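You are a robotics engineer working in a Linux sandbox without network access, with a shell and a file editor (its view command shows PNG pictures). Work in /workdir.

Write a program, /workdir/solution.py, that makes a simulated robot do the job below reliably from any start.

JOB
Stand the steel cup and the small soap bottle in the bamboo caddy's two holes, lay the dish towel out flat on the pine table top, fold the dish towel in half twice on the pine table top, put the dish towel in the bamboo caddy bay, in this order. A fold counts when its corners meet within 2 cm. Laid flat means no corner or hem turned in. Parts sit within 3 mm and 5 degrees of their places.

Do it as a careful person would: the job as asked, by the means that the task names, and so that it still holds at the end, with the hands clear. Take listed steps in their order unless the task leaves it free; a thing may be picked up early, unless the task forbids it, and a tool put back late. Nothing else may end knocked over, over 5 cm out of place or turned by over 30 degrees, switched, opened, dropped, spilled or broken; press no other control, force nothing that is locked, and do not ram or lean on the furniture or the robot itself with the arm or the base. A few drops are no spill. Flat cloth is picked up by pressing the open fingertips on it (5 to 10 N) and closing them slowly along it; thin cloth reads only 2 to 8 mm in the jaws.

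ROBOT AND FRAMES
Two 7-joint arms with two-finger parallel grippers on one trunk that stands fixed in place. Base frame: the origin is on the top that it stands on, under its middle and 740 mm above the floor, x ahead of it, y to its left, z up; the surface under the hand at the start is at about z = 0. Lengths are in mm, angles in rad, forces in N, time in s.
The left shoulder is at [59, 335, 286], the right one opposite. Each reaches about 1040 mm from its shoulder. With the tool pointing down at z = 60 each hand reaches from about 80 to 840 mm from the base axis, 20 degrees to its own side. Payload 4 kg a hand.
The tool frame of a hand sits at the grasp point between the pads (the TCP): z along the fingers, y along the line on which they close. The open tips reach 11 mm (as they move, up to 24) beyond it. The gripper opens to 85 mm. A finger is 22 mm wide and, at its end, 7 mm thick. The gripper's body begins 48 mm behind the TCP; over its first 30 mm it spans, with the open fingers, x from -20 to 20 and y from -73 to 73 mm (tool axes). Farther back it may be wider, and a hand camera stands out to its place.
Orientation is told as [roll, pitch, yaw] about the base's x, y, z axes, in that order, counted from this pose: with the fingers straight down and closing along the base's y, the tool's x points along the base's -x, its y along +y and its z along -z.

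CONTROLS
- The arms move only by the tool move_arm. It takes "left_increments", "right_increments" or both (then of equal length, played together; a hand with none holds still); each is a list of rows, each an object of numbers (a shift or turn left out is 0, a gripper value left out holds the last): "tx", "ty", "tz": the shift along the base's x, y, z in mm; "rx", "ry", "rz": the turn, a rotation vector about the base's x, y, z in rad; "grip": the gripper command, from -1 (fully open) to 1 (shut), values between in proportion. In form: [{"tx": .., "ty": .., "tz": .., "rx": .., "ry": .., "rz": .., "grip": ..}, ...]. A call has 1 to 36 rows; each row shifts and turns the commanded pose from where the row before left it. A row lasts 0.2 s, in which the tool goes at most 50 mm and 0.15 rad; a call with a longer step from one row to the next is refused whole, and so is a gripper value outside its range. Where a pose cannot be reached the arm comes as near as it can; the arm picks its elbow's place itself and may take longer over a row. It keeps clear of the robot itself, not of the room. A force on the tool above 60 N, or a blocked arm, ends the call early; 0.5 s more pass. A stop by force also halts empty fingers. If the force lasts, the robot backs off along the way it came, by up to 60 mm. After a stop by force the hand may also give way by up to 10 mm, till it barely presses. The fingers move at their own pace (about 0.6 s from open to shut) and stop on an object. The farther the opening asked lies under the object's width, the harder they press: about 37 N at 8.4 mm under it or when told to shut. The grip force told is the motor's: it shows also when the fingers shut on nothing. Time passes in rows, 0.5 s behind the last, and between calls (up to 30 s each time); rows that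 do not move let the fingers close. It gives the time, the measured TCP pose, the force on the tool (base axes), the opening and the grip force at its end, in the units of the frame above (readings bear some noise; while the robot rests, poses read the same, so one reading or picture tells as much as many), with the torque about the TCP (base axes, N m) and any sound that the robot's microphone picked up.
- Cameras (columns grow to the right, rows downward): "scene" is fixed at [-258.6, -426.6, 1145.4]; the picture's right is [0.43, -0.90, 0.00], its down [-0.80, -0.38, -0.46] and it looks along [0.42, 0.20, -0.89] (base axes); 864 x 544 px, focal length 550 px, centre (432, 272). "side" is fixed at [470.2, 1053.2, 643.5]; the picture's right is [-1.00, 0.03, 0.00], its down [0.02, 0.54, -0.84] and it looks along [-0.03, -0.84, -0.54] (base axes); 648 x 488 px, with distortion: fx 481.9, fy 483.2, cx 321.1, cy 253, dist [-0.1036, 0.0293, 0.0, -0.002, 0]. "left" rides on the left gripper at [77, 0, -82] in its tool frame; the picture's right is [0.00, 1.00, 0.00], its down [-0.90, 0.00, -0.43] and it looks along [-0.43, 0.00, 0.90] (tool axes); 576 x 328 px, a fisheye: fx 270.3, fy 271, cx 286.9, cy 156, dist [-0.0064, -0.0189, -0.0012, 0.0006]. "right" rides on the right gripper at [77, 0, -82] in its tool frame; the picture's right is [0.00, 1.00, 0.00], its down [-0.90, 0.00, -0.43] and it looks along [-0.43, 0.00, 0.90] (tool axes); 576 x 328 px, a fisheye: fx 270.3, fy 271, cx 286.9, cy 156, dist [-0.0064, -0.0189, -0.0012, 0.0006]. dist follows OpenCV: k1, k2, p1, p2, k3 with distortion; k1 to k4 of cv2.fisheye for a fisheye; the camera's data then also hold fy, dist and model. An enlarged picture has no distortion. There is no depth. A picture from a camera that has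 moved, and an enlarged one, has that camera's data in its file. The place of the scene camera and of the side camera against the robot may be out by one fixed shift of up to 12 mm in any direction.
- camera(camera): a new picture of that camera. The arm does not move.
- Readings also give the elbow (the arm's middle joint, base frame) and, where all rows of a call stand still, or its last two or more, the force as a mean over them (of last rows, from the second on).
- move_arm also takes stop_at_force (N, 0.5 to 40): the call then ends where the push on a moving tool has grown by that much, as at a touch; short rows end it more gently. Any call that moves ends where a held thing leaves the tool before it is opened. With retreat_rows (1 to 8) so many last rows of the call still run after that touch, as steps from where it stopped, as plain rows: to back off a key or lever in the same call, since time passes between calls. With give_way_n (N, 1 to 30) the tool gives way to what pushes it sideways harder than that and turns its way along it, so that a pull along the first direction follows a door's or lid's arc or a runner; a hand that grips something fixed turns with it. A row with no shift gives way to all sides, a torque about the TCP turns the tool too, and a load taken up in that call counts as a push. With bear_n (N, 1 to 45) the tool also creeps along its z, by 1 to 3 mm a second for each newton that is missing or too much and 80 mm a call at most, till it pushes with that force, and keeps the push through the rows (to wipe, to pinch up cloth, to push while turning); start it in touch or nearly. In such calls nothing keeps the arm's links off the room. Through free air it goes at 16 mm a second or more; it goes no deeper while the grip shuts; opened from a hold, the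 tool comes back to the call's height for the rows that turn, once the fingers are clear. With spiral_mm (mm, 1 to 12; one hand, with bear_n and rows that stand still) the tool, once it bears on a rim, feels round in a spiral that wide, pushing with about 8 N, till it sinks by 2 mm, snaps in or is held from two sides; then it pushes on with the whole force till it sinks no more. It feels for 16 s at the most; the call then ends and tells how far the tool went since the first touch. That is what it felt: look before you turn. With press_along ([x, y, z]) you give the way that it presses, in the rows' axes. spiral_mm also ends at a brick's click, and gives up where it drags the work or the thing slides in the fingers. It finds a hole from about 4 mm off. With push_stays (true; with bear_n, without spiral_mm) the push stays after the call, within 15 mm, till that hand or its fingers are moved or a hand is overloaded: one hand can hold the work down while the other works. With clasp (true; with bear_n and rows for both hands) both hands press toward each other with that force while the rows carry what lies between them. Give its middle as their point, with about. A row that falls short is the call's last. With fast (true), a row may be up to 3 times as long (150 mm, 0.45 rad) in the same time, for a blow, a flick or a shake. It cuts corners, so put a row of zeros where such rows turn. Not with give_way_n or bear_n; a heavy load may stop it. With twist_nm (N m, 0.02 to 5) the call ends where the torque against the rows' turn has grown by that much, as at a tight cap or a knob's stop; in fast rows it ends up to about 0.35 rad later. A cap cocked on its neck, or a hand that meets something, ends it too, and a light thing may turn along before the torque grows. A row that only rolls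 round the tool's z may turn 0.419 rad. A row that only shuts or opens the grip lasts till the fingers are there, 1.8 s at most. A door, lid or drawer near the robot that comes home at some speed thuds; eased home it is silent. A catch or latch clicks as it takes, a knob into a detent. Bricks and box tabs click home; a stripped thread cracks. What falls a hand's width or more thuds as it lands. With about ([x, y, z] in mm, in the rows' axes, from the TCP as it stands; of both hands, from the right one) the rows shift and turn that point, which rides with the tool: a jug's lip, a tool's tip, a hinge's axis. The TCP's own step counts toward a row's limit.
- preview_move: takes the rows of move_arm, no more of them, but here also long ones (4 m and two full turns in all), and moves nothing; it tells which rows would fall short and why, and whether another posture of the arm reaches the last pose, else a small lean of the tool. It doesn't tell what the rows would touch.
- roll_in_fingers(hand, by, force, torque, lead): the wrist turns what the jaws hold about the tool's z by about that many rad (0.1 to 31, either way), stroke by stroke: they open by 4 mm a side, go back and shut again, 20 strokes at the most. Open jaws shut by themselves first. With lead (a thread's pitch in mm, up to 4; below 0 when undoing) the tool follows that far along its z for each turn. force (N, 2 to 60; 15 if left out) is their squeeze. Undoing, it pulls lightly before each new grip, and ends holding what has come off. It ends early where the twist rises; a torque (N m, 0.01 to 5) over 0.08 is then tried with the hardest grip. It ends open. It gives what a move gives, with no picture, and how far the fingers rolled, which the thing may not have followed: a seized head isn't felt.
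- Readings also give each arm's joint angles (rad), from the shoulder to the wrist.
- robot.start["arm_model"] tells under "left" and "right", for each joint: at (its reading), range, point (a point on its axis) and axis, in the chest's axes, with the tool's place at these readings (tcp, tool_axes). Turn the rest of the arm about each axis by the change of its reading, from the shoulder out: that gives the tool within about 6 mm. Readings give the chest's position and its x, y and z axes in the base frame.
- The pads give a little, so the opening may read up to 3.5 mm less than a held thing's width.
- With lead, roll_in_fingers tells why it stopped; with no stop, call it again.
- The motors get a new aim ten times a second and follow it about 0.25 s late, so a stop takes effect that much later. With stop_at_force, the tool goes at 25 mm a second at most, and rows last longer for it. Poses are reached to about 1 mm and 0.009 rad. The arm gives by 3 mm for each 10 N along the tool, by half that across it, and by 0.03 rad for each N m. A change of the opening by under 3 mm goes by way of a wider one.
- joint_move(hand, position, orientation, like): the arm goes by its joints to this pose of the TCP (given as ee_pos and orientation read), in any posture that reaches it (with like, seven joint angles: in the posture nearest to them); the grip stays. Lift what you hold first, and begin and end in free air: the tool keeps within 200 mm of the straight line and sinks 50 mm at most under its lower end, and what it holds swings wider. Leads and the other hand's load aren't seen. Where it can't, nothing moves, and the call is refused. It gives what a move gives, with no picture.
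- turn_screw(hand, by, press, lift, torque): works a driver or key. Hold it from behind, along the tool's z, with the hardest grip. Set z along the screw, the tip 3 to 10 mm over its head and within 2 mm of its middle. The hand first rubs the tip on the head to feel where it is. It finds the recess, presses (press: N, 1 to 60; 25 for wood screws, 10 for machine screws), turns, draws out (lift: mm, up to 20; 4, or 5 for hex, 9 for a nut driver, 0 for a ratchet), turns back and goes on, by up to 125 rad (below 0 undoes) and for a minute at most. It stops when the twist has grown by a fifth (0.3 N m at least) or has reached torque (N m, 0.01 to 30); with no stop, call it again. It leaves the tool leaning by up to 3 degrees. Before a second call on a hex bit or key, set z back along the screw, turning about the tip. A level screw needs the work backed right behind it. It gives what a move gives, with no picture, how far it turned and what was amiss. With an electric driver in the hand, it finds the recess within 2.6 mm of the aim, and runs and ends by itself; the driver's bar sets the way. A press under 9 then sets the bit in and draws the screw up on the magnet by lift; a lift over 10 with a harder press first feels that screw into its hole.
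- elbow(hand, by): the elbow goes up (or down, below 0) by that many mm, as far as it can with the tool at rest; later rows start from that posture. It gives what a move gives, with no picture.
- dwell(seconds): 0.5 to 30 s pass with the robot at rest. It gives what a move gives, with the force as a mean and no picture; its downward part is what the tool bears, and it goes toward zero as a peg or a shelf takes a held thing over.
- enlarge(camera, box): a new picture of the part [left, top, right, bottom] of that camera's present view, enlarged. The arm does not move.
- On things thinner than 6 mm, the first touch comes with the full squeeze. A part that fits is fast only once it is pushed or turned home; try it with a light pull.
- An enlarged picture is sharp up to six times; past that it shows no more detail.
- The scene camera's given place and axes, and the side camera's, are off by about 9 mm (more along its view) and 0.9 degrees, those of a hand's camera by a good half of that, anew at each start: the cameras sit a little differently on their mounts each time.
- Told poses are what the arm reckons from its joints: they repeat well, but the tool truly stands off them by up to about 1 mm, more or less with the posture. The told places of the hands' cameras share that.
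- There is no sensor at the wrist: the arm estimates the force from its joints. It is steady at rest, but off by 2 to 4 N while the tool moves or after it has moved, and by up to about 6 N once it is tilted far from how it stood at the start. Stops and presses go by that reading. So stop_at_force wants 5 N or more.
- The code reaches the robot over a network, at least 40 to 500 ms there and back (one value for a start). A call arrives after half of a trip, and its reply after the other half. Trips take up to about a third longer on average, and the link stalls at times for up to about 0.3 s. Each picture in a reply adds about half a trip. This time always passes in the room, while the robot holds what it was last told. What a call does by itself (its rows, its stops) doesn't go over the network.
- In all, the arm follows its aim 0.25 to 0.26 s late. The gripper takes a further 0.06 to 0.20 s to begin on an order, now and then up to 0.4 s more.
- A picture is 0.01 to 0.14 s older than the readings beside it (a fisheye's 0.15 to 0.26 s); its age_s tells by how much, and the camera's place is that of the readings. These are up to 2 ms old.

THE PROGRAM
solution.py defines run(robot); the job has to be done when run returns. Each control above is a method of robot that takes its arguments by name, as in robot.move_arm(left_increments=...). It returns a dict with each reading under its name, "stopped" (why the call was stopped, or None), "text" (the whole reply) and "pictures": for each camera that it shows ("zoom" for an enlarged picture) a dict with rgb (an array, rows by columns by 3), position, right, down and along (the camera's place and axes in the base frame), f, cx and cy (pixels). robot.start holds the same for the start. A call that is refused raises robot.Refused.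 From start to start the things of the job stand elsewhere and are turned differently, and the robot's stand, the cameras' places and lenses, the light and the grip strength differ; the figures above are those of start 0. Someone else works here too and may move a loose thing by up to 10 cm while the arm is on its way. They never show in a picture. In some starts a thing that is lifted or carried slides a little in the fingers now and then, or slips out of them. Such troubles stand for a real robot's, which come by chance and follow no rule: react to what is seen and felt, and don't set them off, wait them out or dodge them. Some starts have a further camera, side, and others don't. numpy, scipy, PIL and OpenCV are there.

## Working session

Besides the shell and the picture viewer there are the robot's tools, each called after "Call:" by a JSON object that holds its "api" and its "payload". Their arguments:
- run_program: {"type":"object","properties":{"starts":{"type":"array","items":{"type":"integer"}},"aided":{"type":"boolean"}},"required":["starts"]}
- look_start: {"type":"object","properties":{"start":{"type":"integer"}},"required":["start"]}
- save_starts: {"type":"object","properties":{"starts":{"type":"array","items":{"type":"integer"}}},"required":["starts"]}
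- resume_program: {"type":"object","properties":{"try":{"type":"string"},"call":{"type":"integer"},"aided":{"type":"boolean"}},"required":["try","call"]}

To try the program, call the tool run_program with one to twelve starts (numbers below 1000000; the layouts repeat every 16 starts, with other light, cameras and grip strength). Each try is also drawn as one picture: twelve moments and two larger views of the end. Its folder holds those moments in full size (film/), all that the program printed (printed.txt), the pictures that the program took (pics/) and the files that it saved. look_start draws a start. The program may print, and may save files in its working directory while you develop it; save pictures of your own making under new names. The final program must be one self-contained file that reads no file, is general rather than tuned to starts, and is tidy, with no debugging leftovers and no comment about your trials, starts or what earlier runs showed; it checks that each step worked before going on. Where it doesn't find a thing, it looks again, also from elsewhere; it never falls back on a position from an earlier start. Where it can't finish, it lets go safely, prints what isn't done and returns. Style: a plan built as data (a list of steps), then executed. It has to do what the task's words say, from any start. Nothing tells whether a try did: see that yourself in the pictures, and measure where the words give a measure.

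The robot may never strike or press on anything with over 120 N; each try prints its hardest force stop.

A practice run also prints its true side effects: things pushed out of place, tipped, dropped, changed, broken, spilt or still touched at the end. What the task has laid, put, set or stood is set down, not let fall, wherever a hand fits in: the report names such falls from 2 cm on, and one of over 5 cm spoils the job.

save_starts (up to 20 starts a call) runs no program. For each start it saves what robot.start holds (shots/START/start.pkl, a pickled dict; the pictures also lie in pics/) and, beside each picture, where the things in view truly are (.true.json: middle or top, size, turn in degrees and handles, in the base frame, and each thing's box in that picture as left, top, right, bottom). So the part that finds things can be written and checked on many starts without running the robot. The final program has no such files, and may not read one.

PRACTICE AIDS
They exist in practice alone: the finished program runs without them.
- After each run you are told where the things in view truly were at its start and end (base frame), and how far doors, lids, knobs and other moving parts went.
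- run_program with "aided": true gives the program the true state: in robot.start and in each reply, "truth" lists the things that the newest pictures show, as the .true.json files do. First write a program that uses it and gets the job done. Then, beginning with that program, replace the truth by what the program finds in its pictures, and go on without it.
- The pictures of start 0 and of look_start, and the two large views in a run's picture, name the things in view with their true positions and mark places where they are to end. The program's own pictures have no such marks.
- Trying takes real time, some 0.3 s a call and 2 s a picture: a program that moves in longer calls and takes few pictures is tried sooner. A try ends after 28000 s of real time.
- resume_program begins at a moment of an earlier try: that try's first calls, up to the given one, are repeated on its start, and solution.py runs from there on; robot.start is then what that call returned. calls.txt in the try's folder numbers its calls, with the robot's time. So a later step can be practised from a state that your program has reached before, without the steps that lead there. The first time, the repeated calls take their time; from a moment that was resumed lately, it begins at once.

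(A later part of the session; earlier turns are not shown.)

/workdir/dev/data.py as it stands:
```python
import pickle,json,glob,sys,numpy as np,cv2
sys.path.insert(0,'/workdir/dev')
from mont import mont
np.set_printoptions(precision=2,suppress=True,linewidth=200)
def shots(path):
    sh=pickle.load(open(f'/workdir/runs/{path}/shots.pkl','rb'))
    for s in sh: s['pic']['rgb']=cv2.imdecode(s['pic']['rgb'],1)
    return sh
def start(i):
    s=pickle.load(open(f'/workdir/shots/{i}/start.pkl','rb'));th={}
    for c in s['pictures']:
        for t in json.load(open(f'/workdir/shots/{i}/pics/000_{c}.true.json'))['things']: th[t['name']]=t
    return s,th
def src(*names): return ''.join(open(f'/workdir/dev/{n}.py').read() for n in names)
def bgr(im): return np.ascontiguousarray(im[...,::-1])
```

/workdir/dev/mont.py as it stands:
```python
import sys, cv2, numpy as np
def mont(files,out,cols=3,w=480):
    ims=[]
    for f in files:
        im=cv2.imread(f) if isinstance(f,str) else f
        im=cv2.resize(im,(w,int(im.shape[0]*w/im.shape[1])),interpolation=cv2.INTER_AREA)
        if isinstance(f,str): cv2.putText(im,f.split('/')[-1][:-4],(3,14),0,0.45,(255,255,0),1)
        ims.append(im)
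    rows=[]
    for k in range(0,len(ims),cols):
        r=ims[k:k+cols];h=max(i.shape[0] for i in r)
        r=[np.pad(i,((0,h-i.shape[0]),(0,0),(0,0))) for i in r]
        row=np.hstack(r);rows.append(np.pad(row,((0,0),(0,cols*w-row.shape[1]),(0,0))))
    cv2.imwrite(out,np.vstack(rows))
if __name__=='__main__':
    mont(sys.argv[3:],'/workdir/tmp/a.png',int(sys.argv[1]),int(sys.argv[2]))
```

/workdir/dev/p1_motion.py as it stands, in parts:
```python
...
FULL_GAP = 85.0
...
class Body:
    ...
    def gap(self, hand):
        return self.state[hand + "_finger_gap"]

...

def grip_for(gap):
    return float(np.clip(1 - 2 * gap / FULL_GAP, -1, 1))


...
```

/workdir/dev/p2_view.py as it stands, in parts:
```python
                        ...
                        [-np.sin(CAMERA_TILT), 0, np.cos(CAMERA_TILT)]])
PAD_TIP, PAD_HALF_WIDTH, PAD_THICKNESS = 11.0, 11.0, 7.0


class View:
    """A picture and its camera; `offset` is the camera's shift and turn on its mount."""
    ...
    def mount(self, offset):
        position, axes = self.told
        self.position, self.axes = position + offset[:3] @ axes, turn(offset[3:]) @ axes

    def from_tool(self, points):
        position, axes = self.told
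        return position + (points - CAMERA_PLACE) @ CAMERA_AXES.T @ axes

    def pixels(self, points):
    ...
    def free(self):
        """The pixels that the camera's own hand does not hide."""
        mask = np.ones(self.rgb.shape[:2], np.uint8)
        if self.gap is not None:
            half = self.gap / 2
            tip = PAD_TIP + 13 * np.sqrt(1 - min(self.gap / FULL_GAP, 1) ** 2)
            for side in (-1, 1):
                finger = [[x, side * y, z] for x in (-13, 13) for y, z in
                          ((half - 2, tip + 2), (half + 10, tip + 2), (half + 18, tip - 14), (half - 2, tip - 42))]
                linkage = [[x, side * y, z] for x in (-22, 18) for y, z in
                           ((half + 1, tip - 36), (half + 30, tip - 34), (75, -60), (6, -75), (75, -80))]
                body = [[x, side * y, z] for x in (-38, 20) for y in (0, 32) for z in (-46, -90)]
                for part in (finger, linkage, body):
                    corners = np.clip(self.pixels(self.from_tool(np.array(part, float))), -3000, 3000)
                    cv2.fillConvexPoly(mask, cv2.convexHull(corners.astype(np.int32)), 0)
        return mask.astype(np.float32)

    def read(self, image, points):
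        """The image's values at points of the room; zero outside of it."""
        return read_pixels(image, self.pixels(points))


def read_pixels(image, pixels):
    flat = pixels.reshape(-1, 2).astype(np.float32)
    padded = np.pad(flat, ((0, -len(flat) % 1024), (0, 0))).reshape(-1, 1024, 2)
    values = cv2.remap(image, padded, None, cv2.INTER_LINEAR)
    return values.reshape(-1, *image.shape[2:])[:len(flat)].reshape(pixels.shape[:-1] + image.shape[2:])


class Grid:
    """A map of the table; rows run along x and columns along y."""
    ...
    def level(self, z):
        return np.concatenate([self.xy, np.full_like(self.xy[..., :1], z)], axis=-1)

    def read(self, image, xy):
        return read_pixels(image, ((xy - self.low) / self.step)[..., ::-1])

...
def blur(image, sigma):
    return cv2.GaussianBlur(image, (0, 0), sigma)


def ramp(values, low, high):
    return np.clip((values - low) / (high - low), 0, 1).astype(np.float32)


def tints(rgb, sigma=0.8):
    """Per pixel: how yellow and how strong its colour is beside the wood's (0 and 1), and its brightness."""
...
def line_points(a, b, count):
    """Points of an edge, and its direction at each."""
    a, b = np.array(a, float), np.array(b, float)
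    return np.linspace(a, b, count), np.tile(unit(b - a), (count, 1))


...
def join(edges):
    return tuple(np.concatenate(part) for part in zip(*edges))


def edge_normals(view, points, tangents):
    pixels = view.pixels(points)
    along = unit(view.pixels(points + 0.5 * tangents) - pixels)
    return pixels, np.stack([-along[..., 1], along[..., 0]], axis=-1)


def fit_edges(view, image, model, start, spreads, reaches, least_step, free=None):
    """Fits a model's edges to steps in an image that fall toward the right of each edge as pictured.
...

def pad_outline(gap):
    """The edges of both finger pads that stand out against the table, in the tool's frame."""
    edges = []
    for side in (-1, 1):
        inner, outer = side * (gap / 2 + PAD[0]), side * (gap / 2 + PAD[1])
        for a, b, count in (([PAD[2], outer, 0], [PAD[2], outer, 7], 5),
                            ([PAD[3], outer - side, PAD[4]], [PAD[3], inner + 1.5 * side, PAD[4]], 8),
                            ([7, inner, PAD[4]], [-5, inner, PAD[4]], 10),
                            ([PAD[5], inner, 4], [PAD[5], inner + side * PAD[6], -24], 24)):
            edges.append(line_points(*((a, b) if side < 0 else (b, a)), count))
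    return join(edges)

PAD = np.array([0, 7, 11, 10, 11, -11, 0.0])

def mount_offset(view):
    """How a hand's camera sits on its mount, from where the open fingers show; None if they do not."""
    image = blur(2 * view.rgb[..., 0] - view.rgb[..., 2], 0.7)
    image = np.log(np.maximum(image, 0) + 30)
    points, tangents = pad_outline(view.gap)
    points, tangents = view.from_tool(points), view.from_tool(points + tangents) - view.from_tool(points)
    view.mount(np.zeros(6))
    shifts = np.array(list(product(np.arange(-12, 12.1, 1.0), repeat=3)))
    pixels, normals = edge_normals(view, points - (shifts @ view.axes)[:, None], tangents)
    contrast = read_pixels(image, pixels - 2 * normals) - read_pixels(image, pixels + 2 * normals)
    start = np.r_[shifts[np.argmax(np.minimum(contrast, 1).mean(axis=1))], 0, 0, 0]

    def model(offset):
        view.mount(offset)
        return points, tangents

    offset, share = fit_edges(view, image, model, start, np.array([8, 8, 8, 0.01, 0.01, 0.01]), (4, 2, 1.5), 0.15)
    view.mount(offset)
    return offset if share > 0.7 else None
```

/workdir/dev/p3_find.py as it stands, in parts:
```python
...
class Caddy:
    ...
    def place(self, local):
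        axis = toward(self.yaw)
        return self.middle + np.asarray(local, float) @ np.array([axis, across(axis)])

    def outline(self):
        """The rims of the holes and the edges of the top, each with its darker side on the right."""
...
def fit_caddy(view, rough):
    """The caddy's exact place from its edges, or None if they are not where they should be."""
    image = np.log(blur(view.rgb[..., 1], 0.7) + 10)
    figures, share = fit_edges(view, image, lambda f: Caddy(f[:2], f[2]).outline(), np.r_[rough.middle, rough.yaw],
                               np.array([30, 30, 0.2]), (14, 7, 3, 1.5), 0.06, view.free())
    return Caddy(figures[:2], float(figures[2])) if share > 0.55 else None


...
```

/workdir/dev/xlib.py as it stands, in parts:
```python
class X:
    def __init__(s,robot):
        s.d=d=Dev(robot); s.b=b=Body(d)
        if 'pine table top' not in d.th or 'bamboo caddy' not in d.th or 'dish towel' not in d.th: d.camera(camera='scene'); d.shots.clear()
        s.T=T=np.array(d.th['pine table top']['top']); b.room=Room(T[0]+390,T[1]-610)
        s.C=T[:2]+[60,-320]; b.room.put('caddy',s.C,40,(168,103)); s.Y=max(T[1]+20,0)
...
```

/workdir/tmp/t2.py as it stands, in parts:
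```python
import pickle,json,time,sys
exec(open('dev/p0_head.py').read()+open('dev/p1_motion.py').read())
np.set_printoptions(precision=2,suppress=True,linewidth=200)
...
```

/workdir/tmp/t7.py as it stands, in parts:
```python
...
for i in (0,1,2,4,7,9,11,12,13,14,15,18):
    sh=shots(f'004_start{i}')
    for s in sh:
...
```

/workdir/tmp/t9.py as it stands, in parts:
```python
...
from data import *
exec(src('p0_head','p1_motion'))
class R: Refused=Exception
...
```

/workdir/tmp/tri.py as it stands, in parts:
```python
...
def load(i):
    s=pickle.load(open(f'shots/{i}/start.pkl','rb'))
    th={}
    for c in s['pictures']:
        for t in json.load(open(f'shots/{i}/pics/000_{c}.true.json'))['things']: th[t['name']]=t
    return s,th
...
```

View /workdir/tmp/a.png

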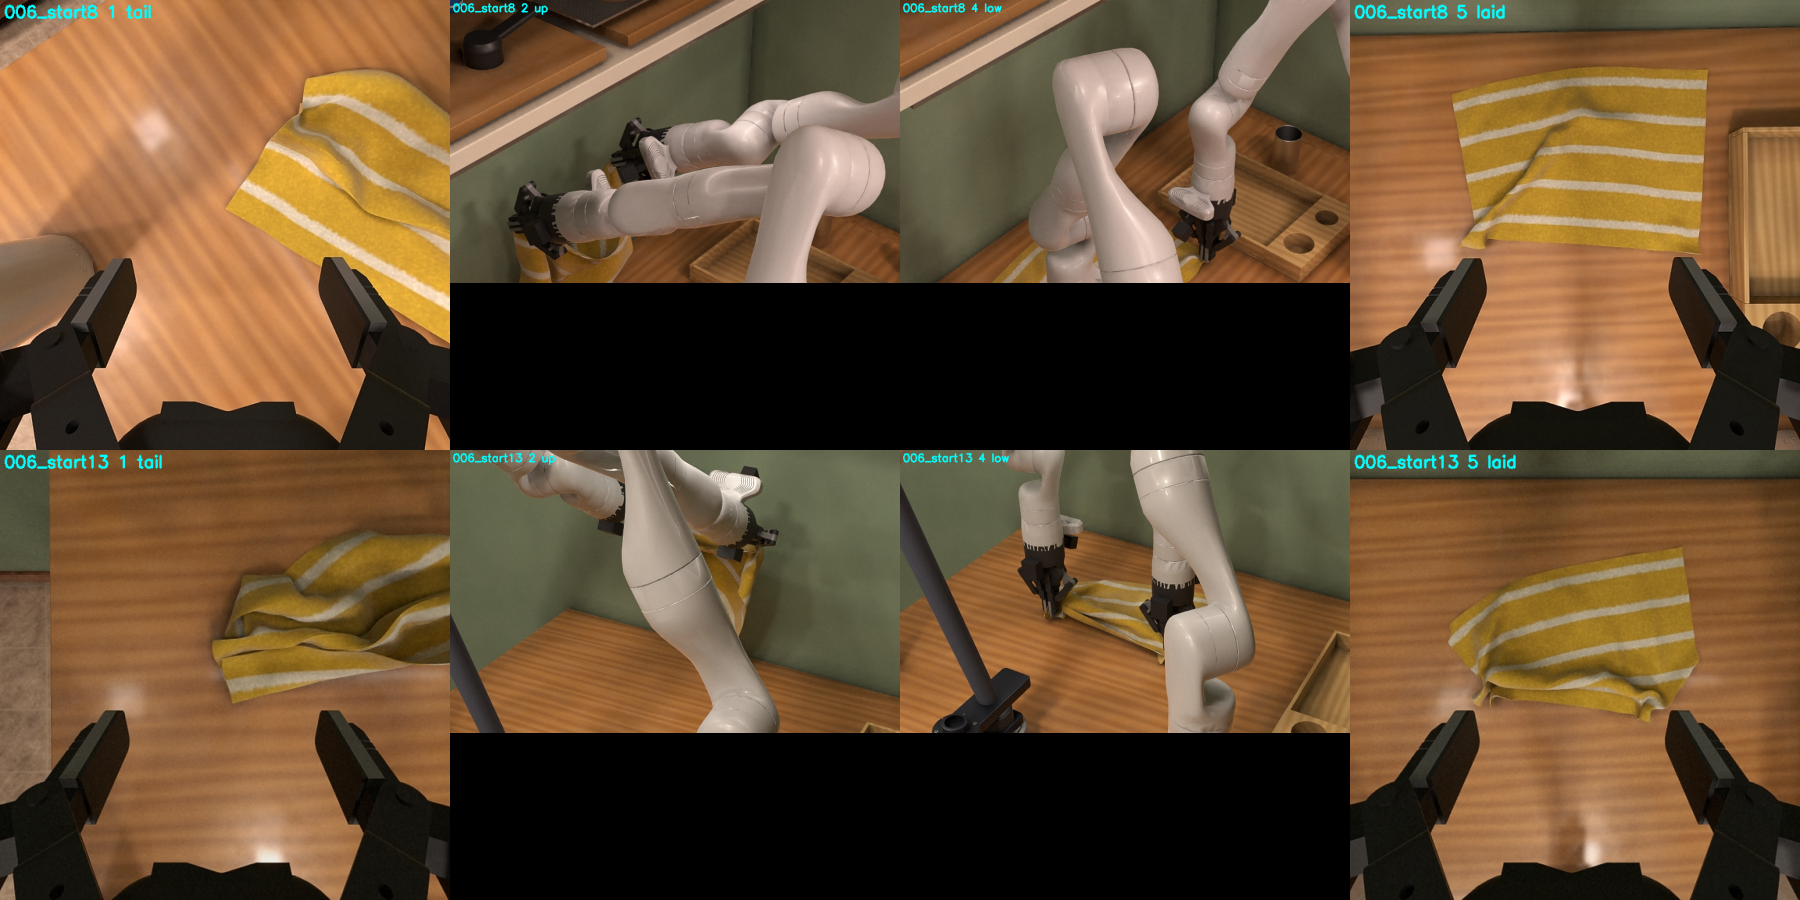

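```bash
cd /workdir; cat > tmp/t10.py <<'E'
import sys,time; sys.path.insert(0,'dev')
from data import *
exec(src('p0_head','p1_motion','p2_view','p3_find'))
res={}
for i in (0,1,2,4,7,9,11,12,13,14,15,18):
    sh=[s for s in shots(f'004_start{i}') if s['cam']=='right' and s['kind']=='enlarge']
    _,th=start(i); cad=Caddy(np.array(th['bamboo caddy']['centre'][:2]),np.radians(th['bamboo caddy']['yaw']+90))
    views=[View(s['pic'],gap=85.3) for s in sh]
    ims=[np.log(blur(v.rgb[...,1],0.7)+10) for v in views]; frees=[v.free() for v in views]
    pts,tan=cad.outline(); off=np.zeros(6); sp=np.array([6,6,6,.015,.015,.015])
    dims=np.zeros(0)
    for reach in (16,10,5,2,1.5):
        obs=[]
        for v,im,fr in zip(views,ims,frees):
            v.mount(off); px,n=edge_normals(v,pts,tan); o=np.arange(-reach-1,reach+1.01,.25); pl=px[:,None]+n[:,None]*o[:,None]
            pr=read_pixels(im,pl); st=pr[:,:-8]-pr[:,8:]; be=np.argmax(st,1); top=st.max(1)
            w=np.maximum(st-.6*top[:,None],0)*(np.abs(np.arange(st.shape[1])-be[:,None])<=4)+1e-9
            f=px+n*((w@o[4:-4])/w.sum(1))[:,None]; g=(read_pixels(fr,pl).min(1)>.99)&(top>.08)
            obs.append((v,f,n,g))
        def mis(t):
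            r=[]
            for v,f,n,g in obs: v.mount(t); r.append(((v.pixels(pts)-f)*n).sum(1)[g])
            return np.r_[np.concatenate(r),t/sp]
        off=least_squares(mis,off,loss='cauchy',f_scale=max(.5,reach/5),x_scale=sp).x
    m=mis(off)[:-6]; print(i,[s['tag'] for s in sh],off[:3],off[3:]*1000,len(m),(np.abs(m)<1).mean().round(2)); res[i]=off
pickle.dump(res,open('tmp/offs.pkl','wb'))
ims=[]
for i in (0,9,12,14):
    s=[s for s in shots(f'004_start{i}') if s['tag']=='survey1' and s['kind']=='enlarge'][0]; v=View(s['pic'],res[i],85.3)
    im=cv2.resize(np.clip(bgr(s['pic']['rgb'])*2.0,0,255).astype(np.uint8),None,fx=3,fy=3,interpolation=cv2.INTER_CUBIC)
    for p in v.pixels(v.from_tool(pad_outline(85.3)[0])): cv2.circle(im,tuple(((p+.5)*3).astype(int)),2,(0,255,255),-1)
    ims.append(im[870:1500])
mont(ims,'tmp/a.png',1,1400)
E
python3 tmp/t10.py
```

```text
0 ['survey1', 'survey2', 'holes2'] [-8.97 -5.34  1.75] [27.59 -0.98  2.79] 391 0.9
1 ['survey1', 'survey2', 'holes2'] [ 1.91 -2.37  1.73] [ 3.08  8.9  -7.02] 397 1.0
2 ['survey1', 'survey2', 'holes2'] [-2.94  0.39  5.53] [-0.89 -5.91  2.29] 395 1.0
4 ['survey1', 'survey2'] [ -7.32  -2.52 -11.4 ] [-0.66 -0.69  0.96] 247 0.94
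7 ['survey1', 'survey2', 'holes2'] [  1.16   2.26 -11.12] [-9.67  9.26  1.82] 308 0.99
9 ['survey1', 'survey2', 'holes', 'holes2'] [ 3.67  3.86 -2.27] [ 2.28  6.29 -0.03] 497 0.88
11 ['survey1', 'survey2', 'holes', 'holes2'] [ 1.93 -0.23  0.66] [-10.91  -3.95   0.24] 473 0.91
12 ['survey1', 'survey2', 'holes2'] [-4.39 -4.7   4.09] [-10.2    5.51  -3.57] 391 1.0
13 ['survey1', 'survey2', 'holes', 'holes2'] [ 6.47 -0.6   1.05] [-4.66  3.75 -4.91] 477 0.99
14 ['survey1', 'survey2', 'holes2'] [1.23 0.74 5.74] [ 3.62 -1.78  2.6 ] 399 1.0
15 ['survey1', 'survey2', 'holes2'] [-1.78  3.16 -4.03] [ 1.59 -8.66 -2.66] 402 0.99
18 ['survey1', 'survey2', 'holes2'] [ 5.84 -0.28  4.61] [ 0.83 -4.81  3.5 ] 394 1.0
```

View /workdir/tmp/a.png

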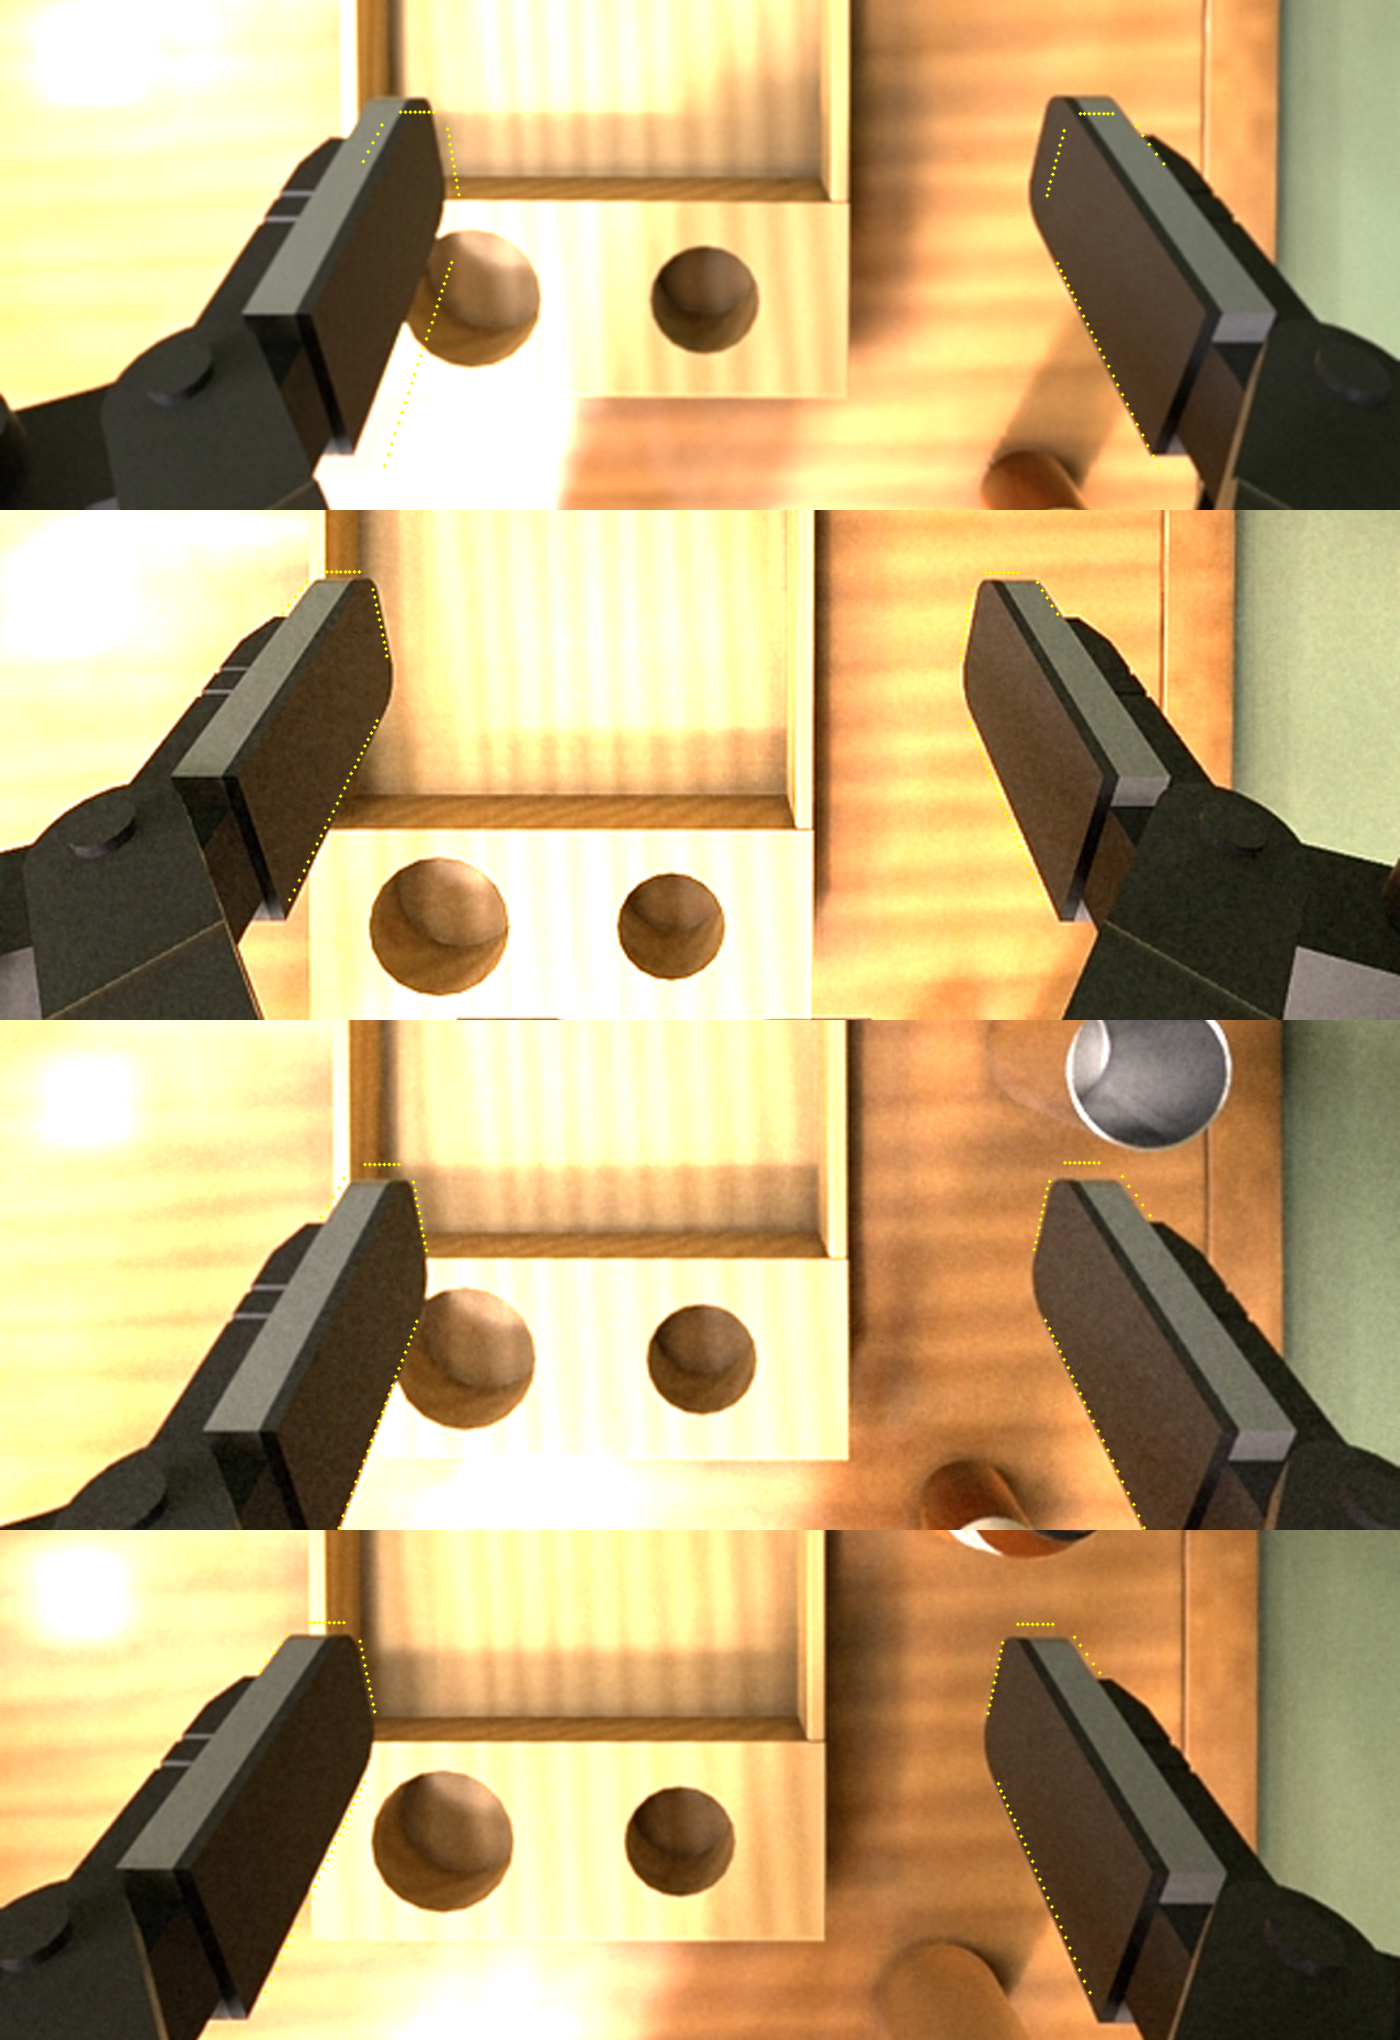

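```bash
cd /workdir; python3 - <<'E'
s=open('dev/p2_view.py').read()
a=s.index('def pad_outline(gap):')
s=s[:a]+'''def pad_outline(gap):
    """The edges of both open finger pads that stand out against the table, in the tool's frame."""
    edges = []
    for side in (-1, 1):
        inner, outer = side * (gap / 2 + PAD[0]), side * (gap / 2 + PAD[1])
        for a, b, count in (([11, outer, -4], [11, outer, 5], 8),
                            ([PAD[2], outer - side, PAD[3]], [PAD[2], inner + 2 * side, PAD[3]], 10),
                            ([5, inner, PAD[4]], [-5, inner, PAD[4]], 12),
                            ([PAD[5], inner, 3], [PAD[5], inner, -23], 24)):
            edges.append(line_points(*((a, b) if side < 0 else (b, a)), count))
    return join(edges)

PAD = np.array([0, 7.5, 9.5, 10, 11, -11.0])

def mount_offset(view):
    """How a hand's camera sits on its mount, from where the open fingers show; None if they do not."""
    image = np.log(np.maximum(blur(2 * view.rgb[..., 0] - view.rgb[..., 2], 0.7), 0) + 60)
    points, tangents = pad_outline(view.gap)
    points, tangents = view.from_tool(points), view.from_tool(points + tangents) - view.from_tool(points)
    view.mount(np.zeros(6))
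    shifts = np.array(list(product(np.arange(-15, 15.1, 1.0), repeat=3)))
    scores = []
    for part in np.array_split(shifts, 16):
        pixels, normals = edge_normals(view, points - (part @ view.axes)[:, None], tangents)
        contrast = read_pixels(image, pixels - 2 * normals) - read_pixels(image, pixels + 2 * normals)
        scores.append(np.minimum(contrast, 0.6).mean(axis=1))

    def model(figures):
        view.mount(np.r_[figures[:3], 0, 0, figures[3]])
        return points, tangents

    start = np.r_[shifts[np.argmax(np.concatenate(scores))], 0]
    figures, share = fit_edges(view, image, model, start, np.array([8, 8, 8, 0.01]), (4, 2, 1.5), 0.12)
    return np.r_[figures[:3], 0, 0, figures[3]] if share > 0.7 else None
'''
open('dev/p2_view.py','w').write(s)
E
cat > tmp/t11.py <<'E'
import sys,time; sys.path.insert(0,'dev')
from data import *
exec(src('p0_head','p1_motion','p2_view','p3_find'))
gt=pickle.load(open('tmp/offs.pkl','rb'))
V=[]
for i in (0,1,2,4,7,9,11,12,13,14,15,18):
    for s in shots(f'004_start{i}'):
        if s['kind']=='enlarge' and s['tag'] in('towel','survey1','survey2'): V.append((i,s['cam'],View(s['pic'],gap=s['state'][s['cam']+'_finger_gap'])))
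t=time.time(); offs=[mount_offset(v) for _,_,v in V]; print((time.time()-t)/len(V),sum(o is None for o in offs))
keep=[(i,c,v,o) for (i,c,v),o in zip(V,offs) if o is not None]
O=np.array([k[3][[0,1,2,5]] for k in keep])
for it in range(3):
    obs=[]
    for (i,c,v,_),o in zip(keep,O):
        im=np.log(np.maximum(blur(2*v.rgb[...,0]-v.rgb[...,2],.7),0)+60); v.mount(np.r_[o[:3],0,0,o[3]])
        p,t=pad_outline(v.gap); px,n=edge_normals(v,v.from_tool(p),v.from_tool(p+t)-v.from_tool(p)); oo=np.arange(-4,4.01,.25); pl=px[:,None]+n[:,None]*oo[:,None]
        pr=read_pixels(im,pl); st=pr[:,:-8]-pr[:,8:]; be=np.argmax(st,1); top=st.max(1)
        w=np.maximum(st-.6*top[:,None],0)*(np.abs(np.arange(st.shape[1])-be[:,None])<=4)+1e-9
        obs.append((px+n*((w@oo[4:-4])/w.sum(1))[:,None],n,top>.12))
    def mis(x):
        PAD[[1,2,4,5]]=x[:4]; r=[]
        for (i,c,v,_),o,(f,n,g) in zip(keep,x[4:].reshape(-1,4),obs):
            v.mount(np.r_[o[:3],0,0,o[3]]); r.append(((v.pixels(v.from_tool(pad_outline(v.gap)[0]))-f)*n).sum(1)[g])
        return np.r_[np.concatenate(r),(x[2]-11)*30]
    x=least_squares(mis,np.r_[PAD[[1,2,4,5]],O.ravel()],loss='cauchy',f_scale=.5,x_scale=np.r_[np.ones(4),np.tile([1,1,1,.005],len(O))],max_nfev=6).x
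    O=x[4:].reshape(-1,4); print(PAD,np.std(mis(x)),np.median(np.abs(mis(x))),O.mean(0),O.std(0))
for (i,c,v,_),o in zip(keep,O):
    if c=='right':
        # compare at the fingertips: equivalent shift of the ground truth
        g=gt[i]; v.mount(g); a=v.pixels(v.from_tool(np.array([0,0,11.]))); v.mount(np.r_[o[:3],0,0,o[3]]); 
        print(i,o[:3],round(o[3]*1000,1),'gt',g[:3],(g[3:]*1000).round(),'tip px',(v.pixels(v.from_tool(np.array([0,0,11.])))-a).round(1))
E
python3 tmp/t11.py
```

```text
0.4829150744846889 1
[  0.     7.35   9.18  10.    11.2  -10.83] 0.9783357337669062 0.1603840734759313 [-0.12 -0.12  0.59 -0.  ] [3.59 2.86 5.04 0.  ]
[  0.     6.12   9.21  10.    11.43 -10.99] 1.3534199145903012 0.13415463955774665 [-0.11 -0.08  0.85 -0.  ] [3.58 2.87 5.05 0.  ]
[  0.     5.98   9.75  10.    12.46 -11.2 ] 0.9143460909248918 0.1214859088668363 [-0.11 -0.33  1.88 -0.  ] [3.58 2.85 5.04 0.  ]
0 [-6.4  0.7  2.4] -0.8 gt [-8.97 -5.34  1.75] [28. -1.  3.] tip px [-6.5 -7.2]
0 [-6.34  0.72  2.47] -1.4 gt [-8.97 -5.34  1.75] [28. -1.  3.] tip px [-6.6 -7.2]
1 [ 0.41 -1.75  4.16] -4.2 gt [ 1.91 -2.37  1.73] [ 3.  9. -7.] tip px [1.1 1.2]
1 [ 0.43 -1.74  4.2 ] -5.4 gt [ 1.91 -2.37  1.73] [ 3.  9. -7.] tip px [1.2 1.2]
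2 [-2.83 -0.79  7.39] 0.2 gt [-2.94  0.39  5.53] [-1. -6.  2.] tip px [2.  4.8]
2 [-2.85 -0.75  7.32] 1.2 gt [-2.94  0.39  5.53] [-1. -6.  2.] tip px [2.  4.6]
4 [-6.93 -2.15 -8.09] 2.0 gt [ -7.32  -2.52 -11.4 ] [-1. -1.  1.] tip px [-0.4  1. ]
7 [-0.57  0.5  -8.4 ] -0.1 gt [  1.16   2.26 -11.12] [-10.   9.   2.] tip px [1.6 2.9]
7 [-0.69  0.63 -8.39] 3.2 gt [  1.16   2.26 -11.12] [-10.   9.   2.] tip px [1.7 2.5]
9 [ 2.16  3.98 -0.26] 0.6 gt [ 3.67  3.86 -2.27] [ 2.  6. -0.] tip px [2.  1.7]
9 [ 2.16  4.03 -0.25] 1.6 gt [ 3.67  3.86 -2.27] [ 2.  6. -0.] tip px [1.9 1.5]
11 [ 1.57 -2.3   3.31] 1.2 gt [ 1.93 -0.23  0.66] [-11.  -4.   0.] tip px [2.2 4.2]
11 [ 1.57 -2.25  3.33] 2.0 gt [ 1.93 -0.23  0.66] [-11.  -4.   0.] tip px [2.1 4. ]
12 [-5.19 -6.59  6.7 ] -0.2 gt [-4.39 -4.7   4.09] [-10.   6.  -4.] tip px [0.5 4.5]
12 [-5.07 -6.54  6.74] -1.4 gt [-4.39 -4.7   4.09] [-10.   6.  -4.] tip px [0.3 4.3]
13 [ 5.45 -1.62  3.13] -2.1 gt [ 6.47 -0.6   1.05] [-5.  4. -5.] tip px [1.2 2.9]
13 [ 5.59 -1.54  3.26] -4.4 gt [ 6.47 -0.6   1.05] [-5.  4. -5.] tip px [1.  2.8]
14 [1.74 0.6  7.77] 4.5 gt [1.23 0.74 5.74] [ 4. -2.  3.] tip px [-1.2  3.3]
14 [1.88 0.63 7.85] 2.6 gt [1.23 0.74 5.74] [ 4. -2.  3.] tip px [-1.5  3.3]
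15 [ 0.61  2.7  -1.67] -1.0 gt [-1.78  3.16 -4.03] [ 2. -9. -3.] tip px [-3.9  3.3]
15 [ 0.65  2.72 -1.6 ] -1.5 gt [-1.78  3.16 -4.03] [ 2. -9. -3.] tip px [-4.   3.3]
18 [6.01 0.08 7.16] 0.8 gt [ 5.84 -0.28  4.61] [ 1. -5.  3.] tip px [0.9 1.3]
18 [6.09 0.05 7.16] -0.5 gt [ 5.84 -0.28  4.61] [ 1. -5.  3.] tip px [0.8 1.4]
```

```bash
cd /workdir; cat > tmp/t12.py <<'E'
import sys,time; sys.path.insert(0,'dev')
from data import *
exec(src('p0_head','p1_motion','p2_view','p3_find'))
gt=pickle.load(open('tmp/offs.pkl','rb'))
D={i:[s for s in shots(f'004_start{i}') if s['cam']=='right' and s['kind']=='enlarge'] for i in (1,2,4,7,9,11,12,13,14,15,18)}
for pad in ([0,7.35,9.18,10,11.2,-10.83],[0,7.3,9.0,9.6,10.8,-10.8],[0.3,7.5,9.2,10,11,-11]):
    PAD[:]=pad; E=[];dz=[]
    for i,sh in D.items():
        _,th=start(i); cad=Caddy(np.array(th['bamboo caddy']['centre'][:2]),0.)
        os_=[o for o in (mount_offset(View(s['pic'],gap=s['state']['right_finger_gap'])) for s in sh) if o is not None]; o=np.median(os_,0); dz.append(o[:3]-gt[i][:3])
        for s in sh:
            v=View(s['pic'],o,85.3); c=fit_caddy(v,cad)
            if c: E.append((s['tag'],c.place(CUP.hole)-cad.place(CUP.hole)))
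    print(pad,np.mean(dz,0))
    for tag in('survey1','survey2','holes','holes2'):
        e=np.array([x for t,x in E if t==tag]); print('  ',tag,len(e),e.mean(0),e.std(0))
E
python3 tmp/t12.py
```

```text
[0, 7.35, 9.18, 10, 11.2, -10.83] [-0.29 -0.41  1.12]
   survey1 10 [-0.12 -0.03] [1.25 1.22]
   survey2 11 [-0.4  -0.05] [1.11 1.35]
   holes 3 [-0.24  0.33] [0.24 0.44]
   holes2 10 [0.11 0.01] [0.62 0.57]
[0, 7.3, 9.0, 9.6, 10.8, -10.8] [-0.29 -0.17  0.67]
   survey1 10 [-0.48 -0.01] [1.25 1.26]
   survey2 11 [-0.68  0.01] [1.14 1.36]
   holes 3 [-0.52  0.28] [0.26 0.44]
   holes2 10 [-0.05 -0.18] [0.6  0.56]
[0.3, 7.5, 9.2, 10, 11, -11] [-0.29 -0.55  0.22]
   survey1 10 [-0.18  0.  ] [1.26 1.28]
   survey2 11 [-0.37  0.06] [1.18 1.37]
   holes 3 [-0.22  0.41] [0.24 0.46]
   holes2 10 [-0.14  0.19] [0.59 0.57]
```

```bash
cd /workdir; python3 - <<'E'
s=open('dev/p2_view.py').read()
a=s.index('def pad_outline(gap):'); b=s.index('def mount_offset')
s=s[:a]+'''def pad_outline(gap):
    """The edges of both open finger pads that stand out against the table, in the tool's frame."""
    edges = []
    for side in (-1, 1):
        inner, outer = side * (gap / 2 + 0.3), side * (gap / 2 + 7.5)
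        for a, b, count in (([11, outer, -4], [11, outer, 5], 8),
                            ([9.2, outer - side, 10], [9.2, inner + 2 * side, 10], 10),
                            ([5, inner, 11], [-5, inner, 11], 12),
                            ([-11, inner, 3], [-11, inner, -23], 24)):
            edges.append(line_points(*((a, b) if side < 0 else (b, a)), count))
    return join(edges)


'''+s[b:]
s=s.replace("PAD_TIP, PAD_HALF_WIDTH, PAD_THICKNESS = 11.0, 11.0, 7.0\n","")
s=s.replace("tip = PAD_TIP + 13 * np.sqrt(1 - min(self.gap / FULL_GAP, 1) ** 2)","tip = tip_reach(self.gap)")
open('dev/p2_view.py','w').write(s)
s=open('dev/p1_motion.py').read()
s=s.replace('''def grip_for(gap):''','''def tip_reach(gap):
    """How far the fingertips reach beyond the TCP."""
    return 11 + 13.5 * np.sqrt(1 - np.clip(gap / FULL_GAP, 0, 1) ** 2)


def grip_for(gap):''')
open('dev/p1_motion.py','w').write(s)
E
cat > tmp/views.py <<'E'
import sys,time,os; sys.path.insert(0,'/workdir/dev')
from data import *
exec(src('p0_head','p1_motion','p2_view','p3_find'))
def towel_views(pats,tags=None):
    out=[]
    cache=pickle.load(open('/workdir/tmp/mo.pkl','rb')) if os.path.exists('/workdir/tmp/mo.pkl') else {}
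    for pat in pats:
      for r in sorted(glob.glob('/workdir/runs/'+pat)):
        r=r.split('/')[-1]
        if not os.path.exists(f'/workdir/runs/{r}/shots.pkl'): continue
        for k,s in enumerate(shots(r)):
            if s['cam']=='scene' or s['kind']!='enlarge' or (tags and s['tag'] not in tags): continue
            w=[t for t in s['truth'] or [] if t['name']=='dish towel']
            if not w: continue
            gap=s['state'][s['cam']+'_finger_gap']; key=(r.split('start')[1],s['cam'])
            if cache.get(key) is None and gap>80: cache[key]=mount_offset(View(s['pic'],gap=gap))
            out.append((f'{r} {k}',View(s['pic'],cache.get(key),gap),w[0]))
    pickle.dump(cache,open('/workdir/tmp/mo.pkl','wb'))
    return out
E
cat > tmp/t13.py <<'E'
exec(open('/workdir/tmp/views.py').read())
V=towel_views(['004_start0','004_start14','004_start9','006_start8'],('towel','laid'))
ims=[]
for n,v,w in V:
    c=np.array(w['centre'][:2]); G=Grid(c-230,c+230,1.); y,s,b=tints(v.rgb)
    L=np.log(blur(v.rgb,.8)+5); gr=L[...,1]-L[...,0]
    f=lambda im:v.read(im,G.level(2))[::-1,::-1]
    g=lambda im,lo,hi:cv2.applyColorMap((ramp(f(im),lo,hi)*255).astype(np.uint8),cv2.COLORMAP_JET)
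    ims+=[bgr(f(v.rgb)).astype(np.uint8),g(y,-.2,.8),g(s,0,2),g(gr,-.6,.1)]
mont(ims,'tmp/a.png',4,380)
E
python3 tmp/t13.py
```

```text
(no output)
```

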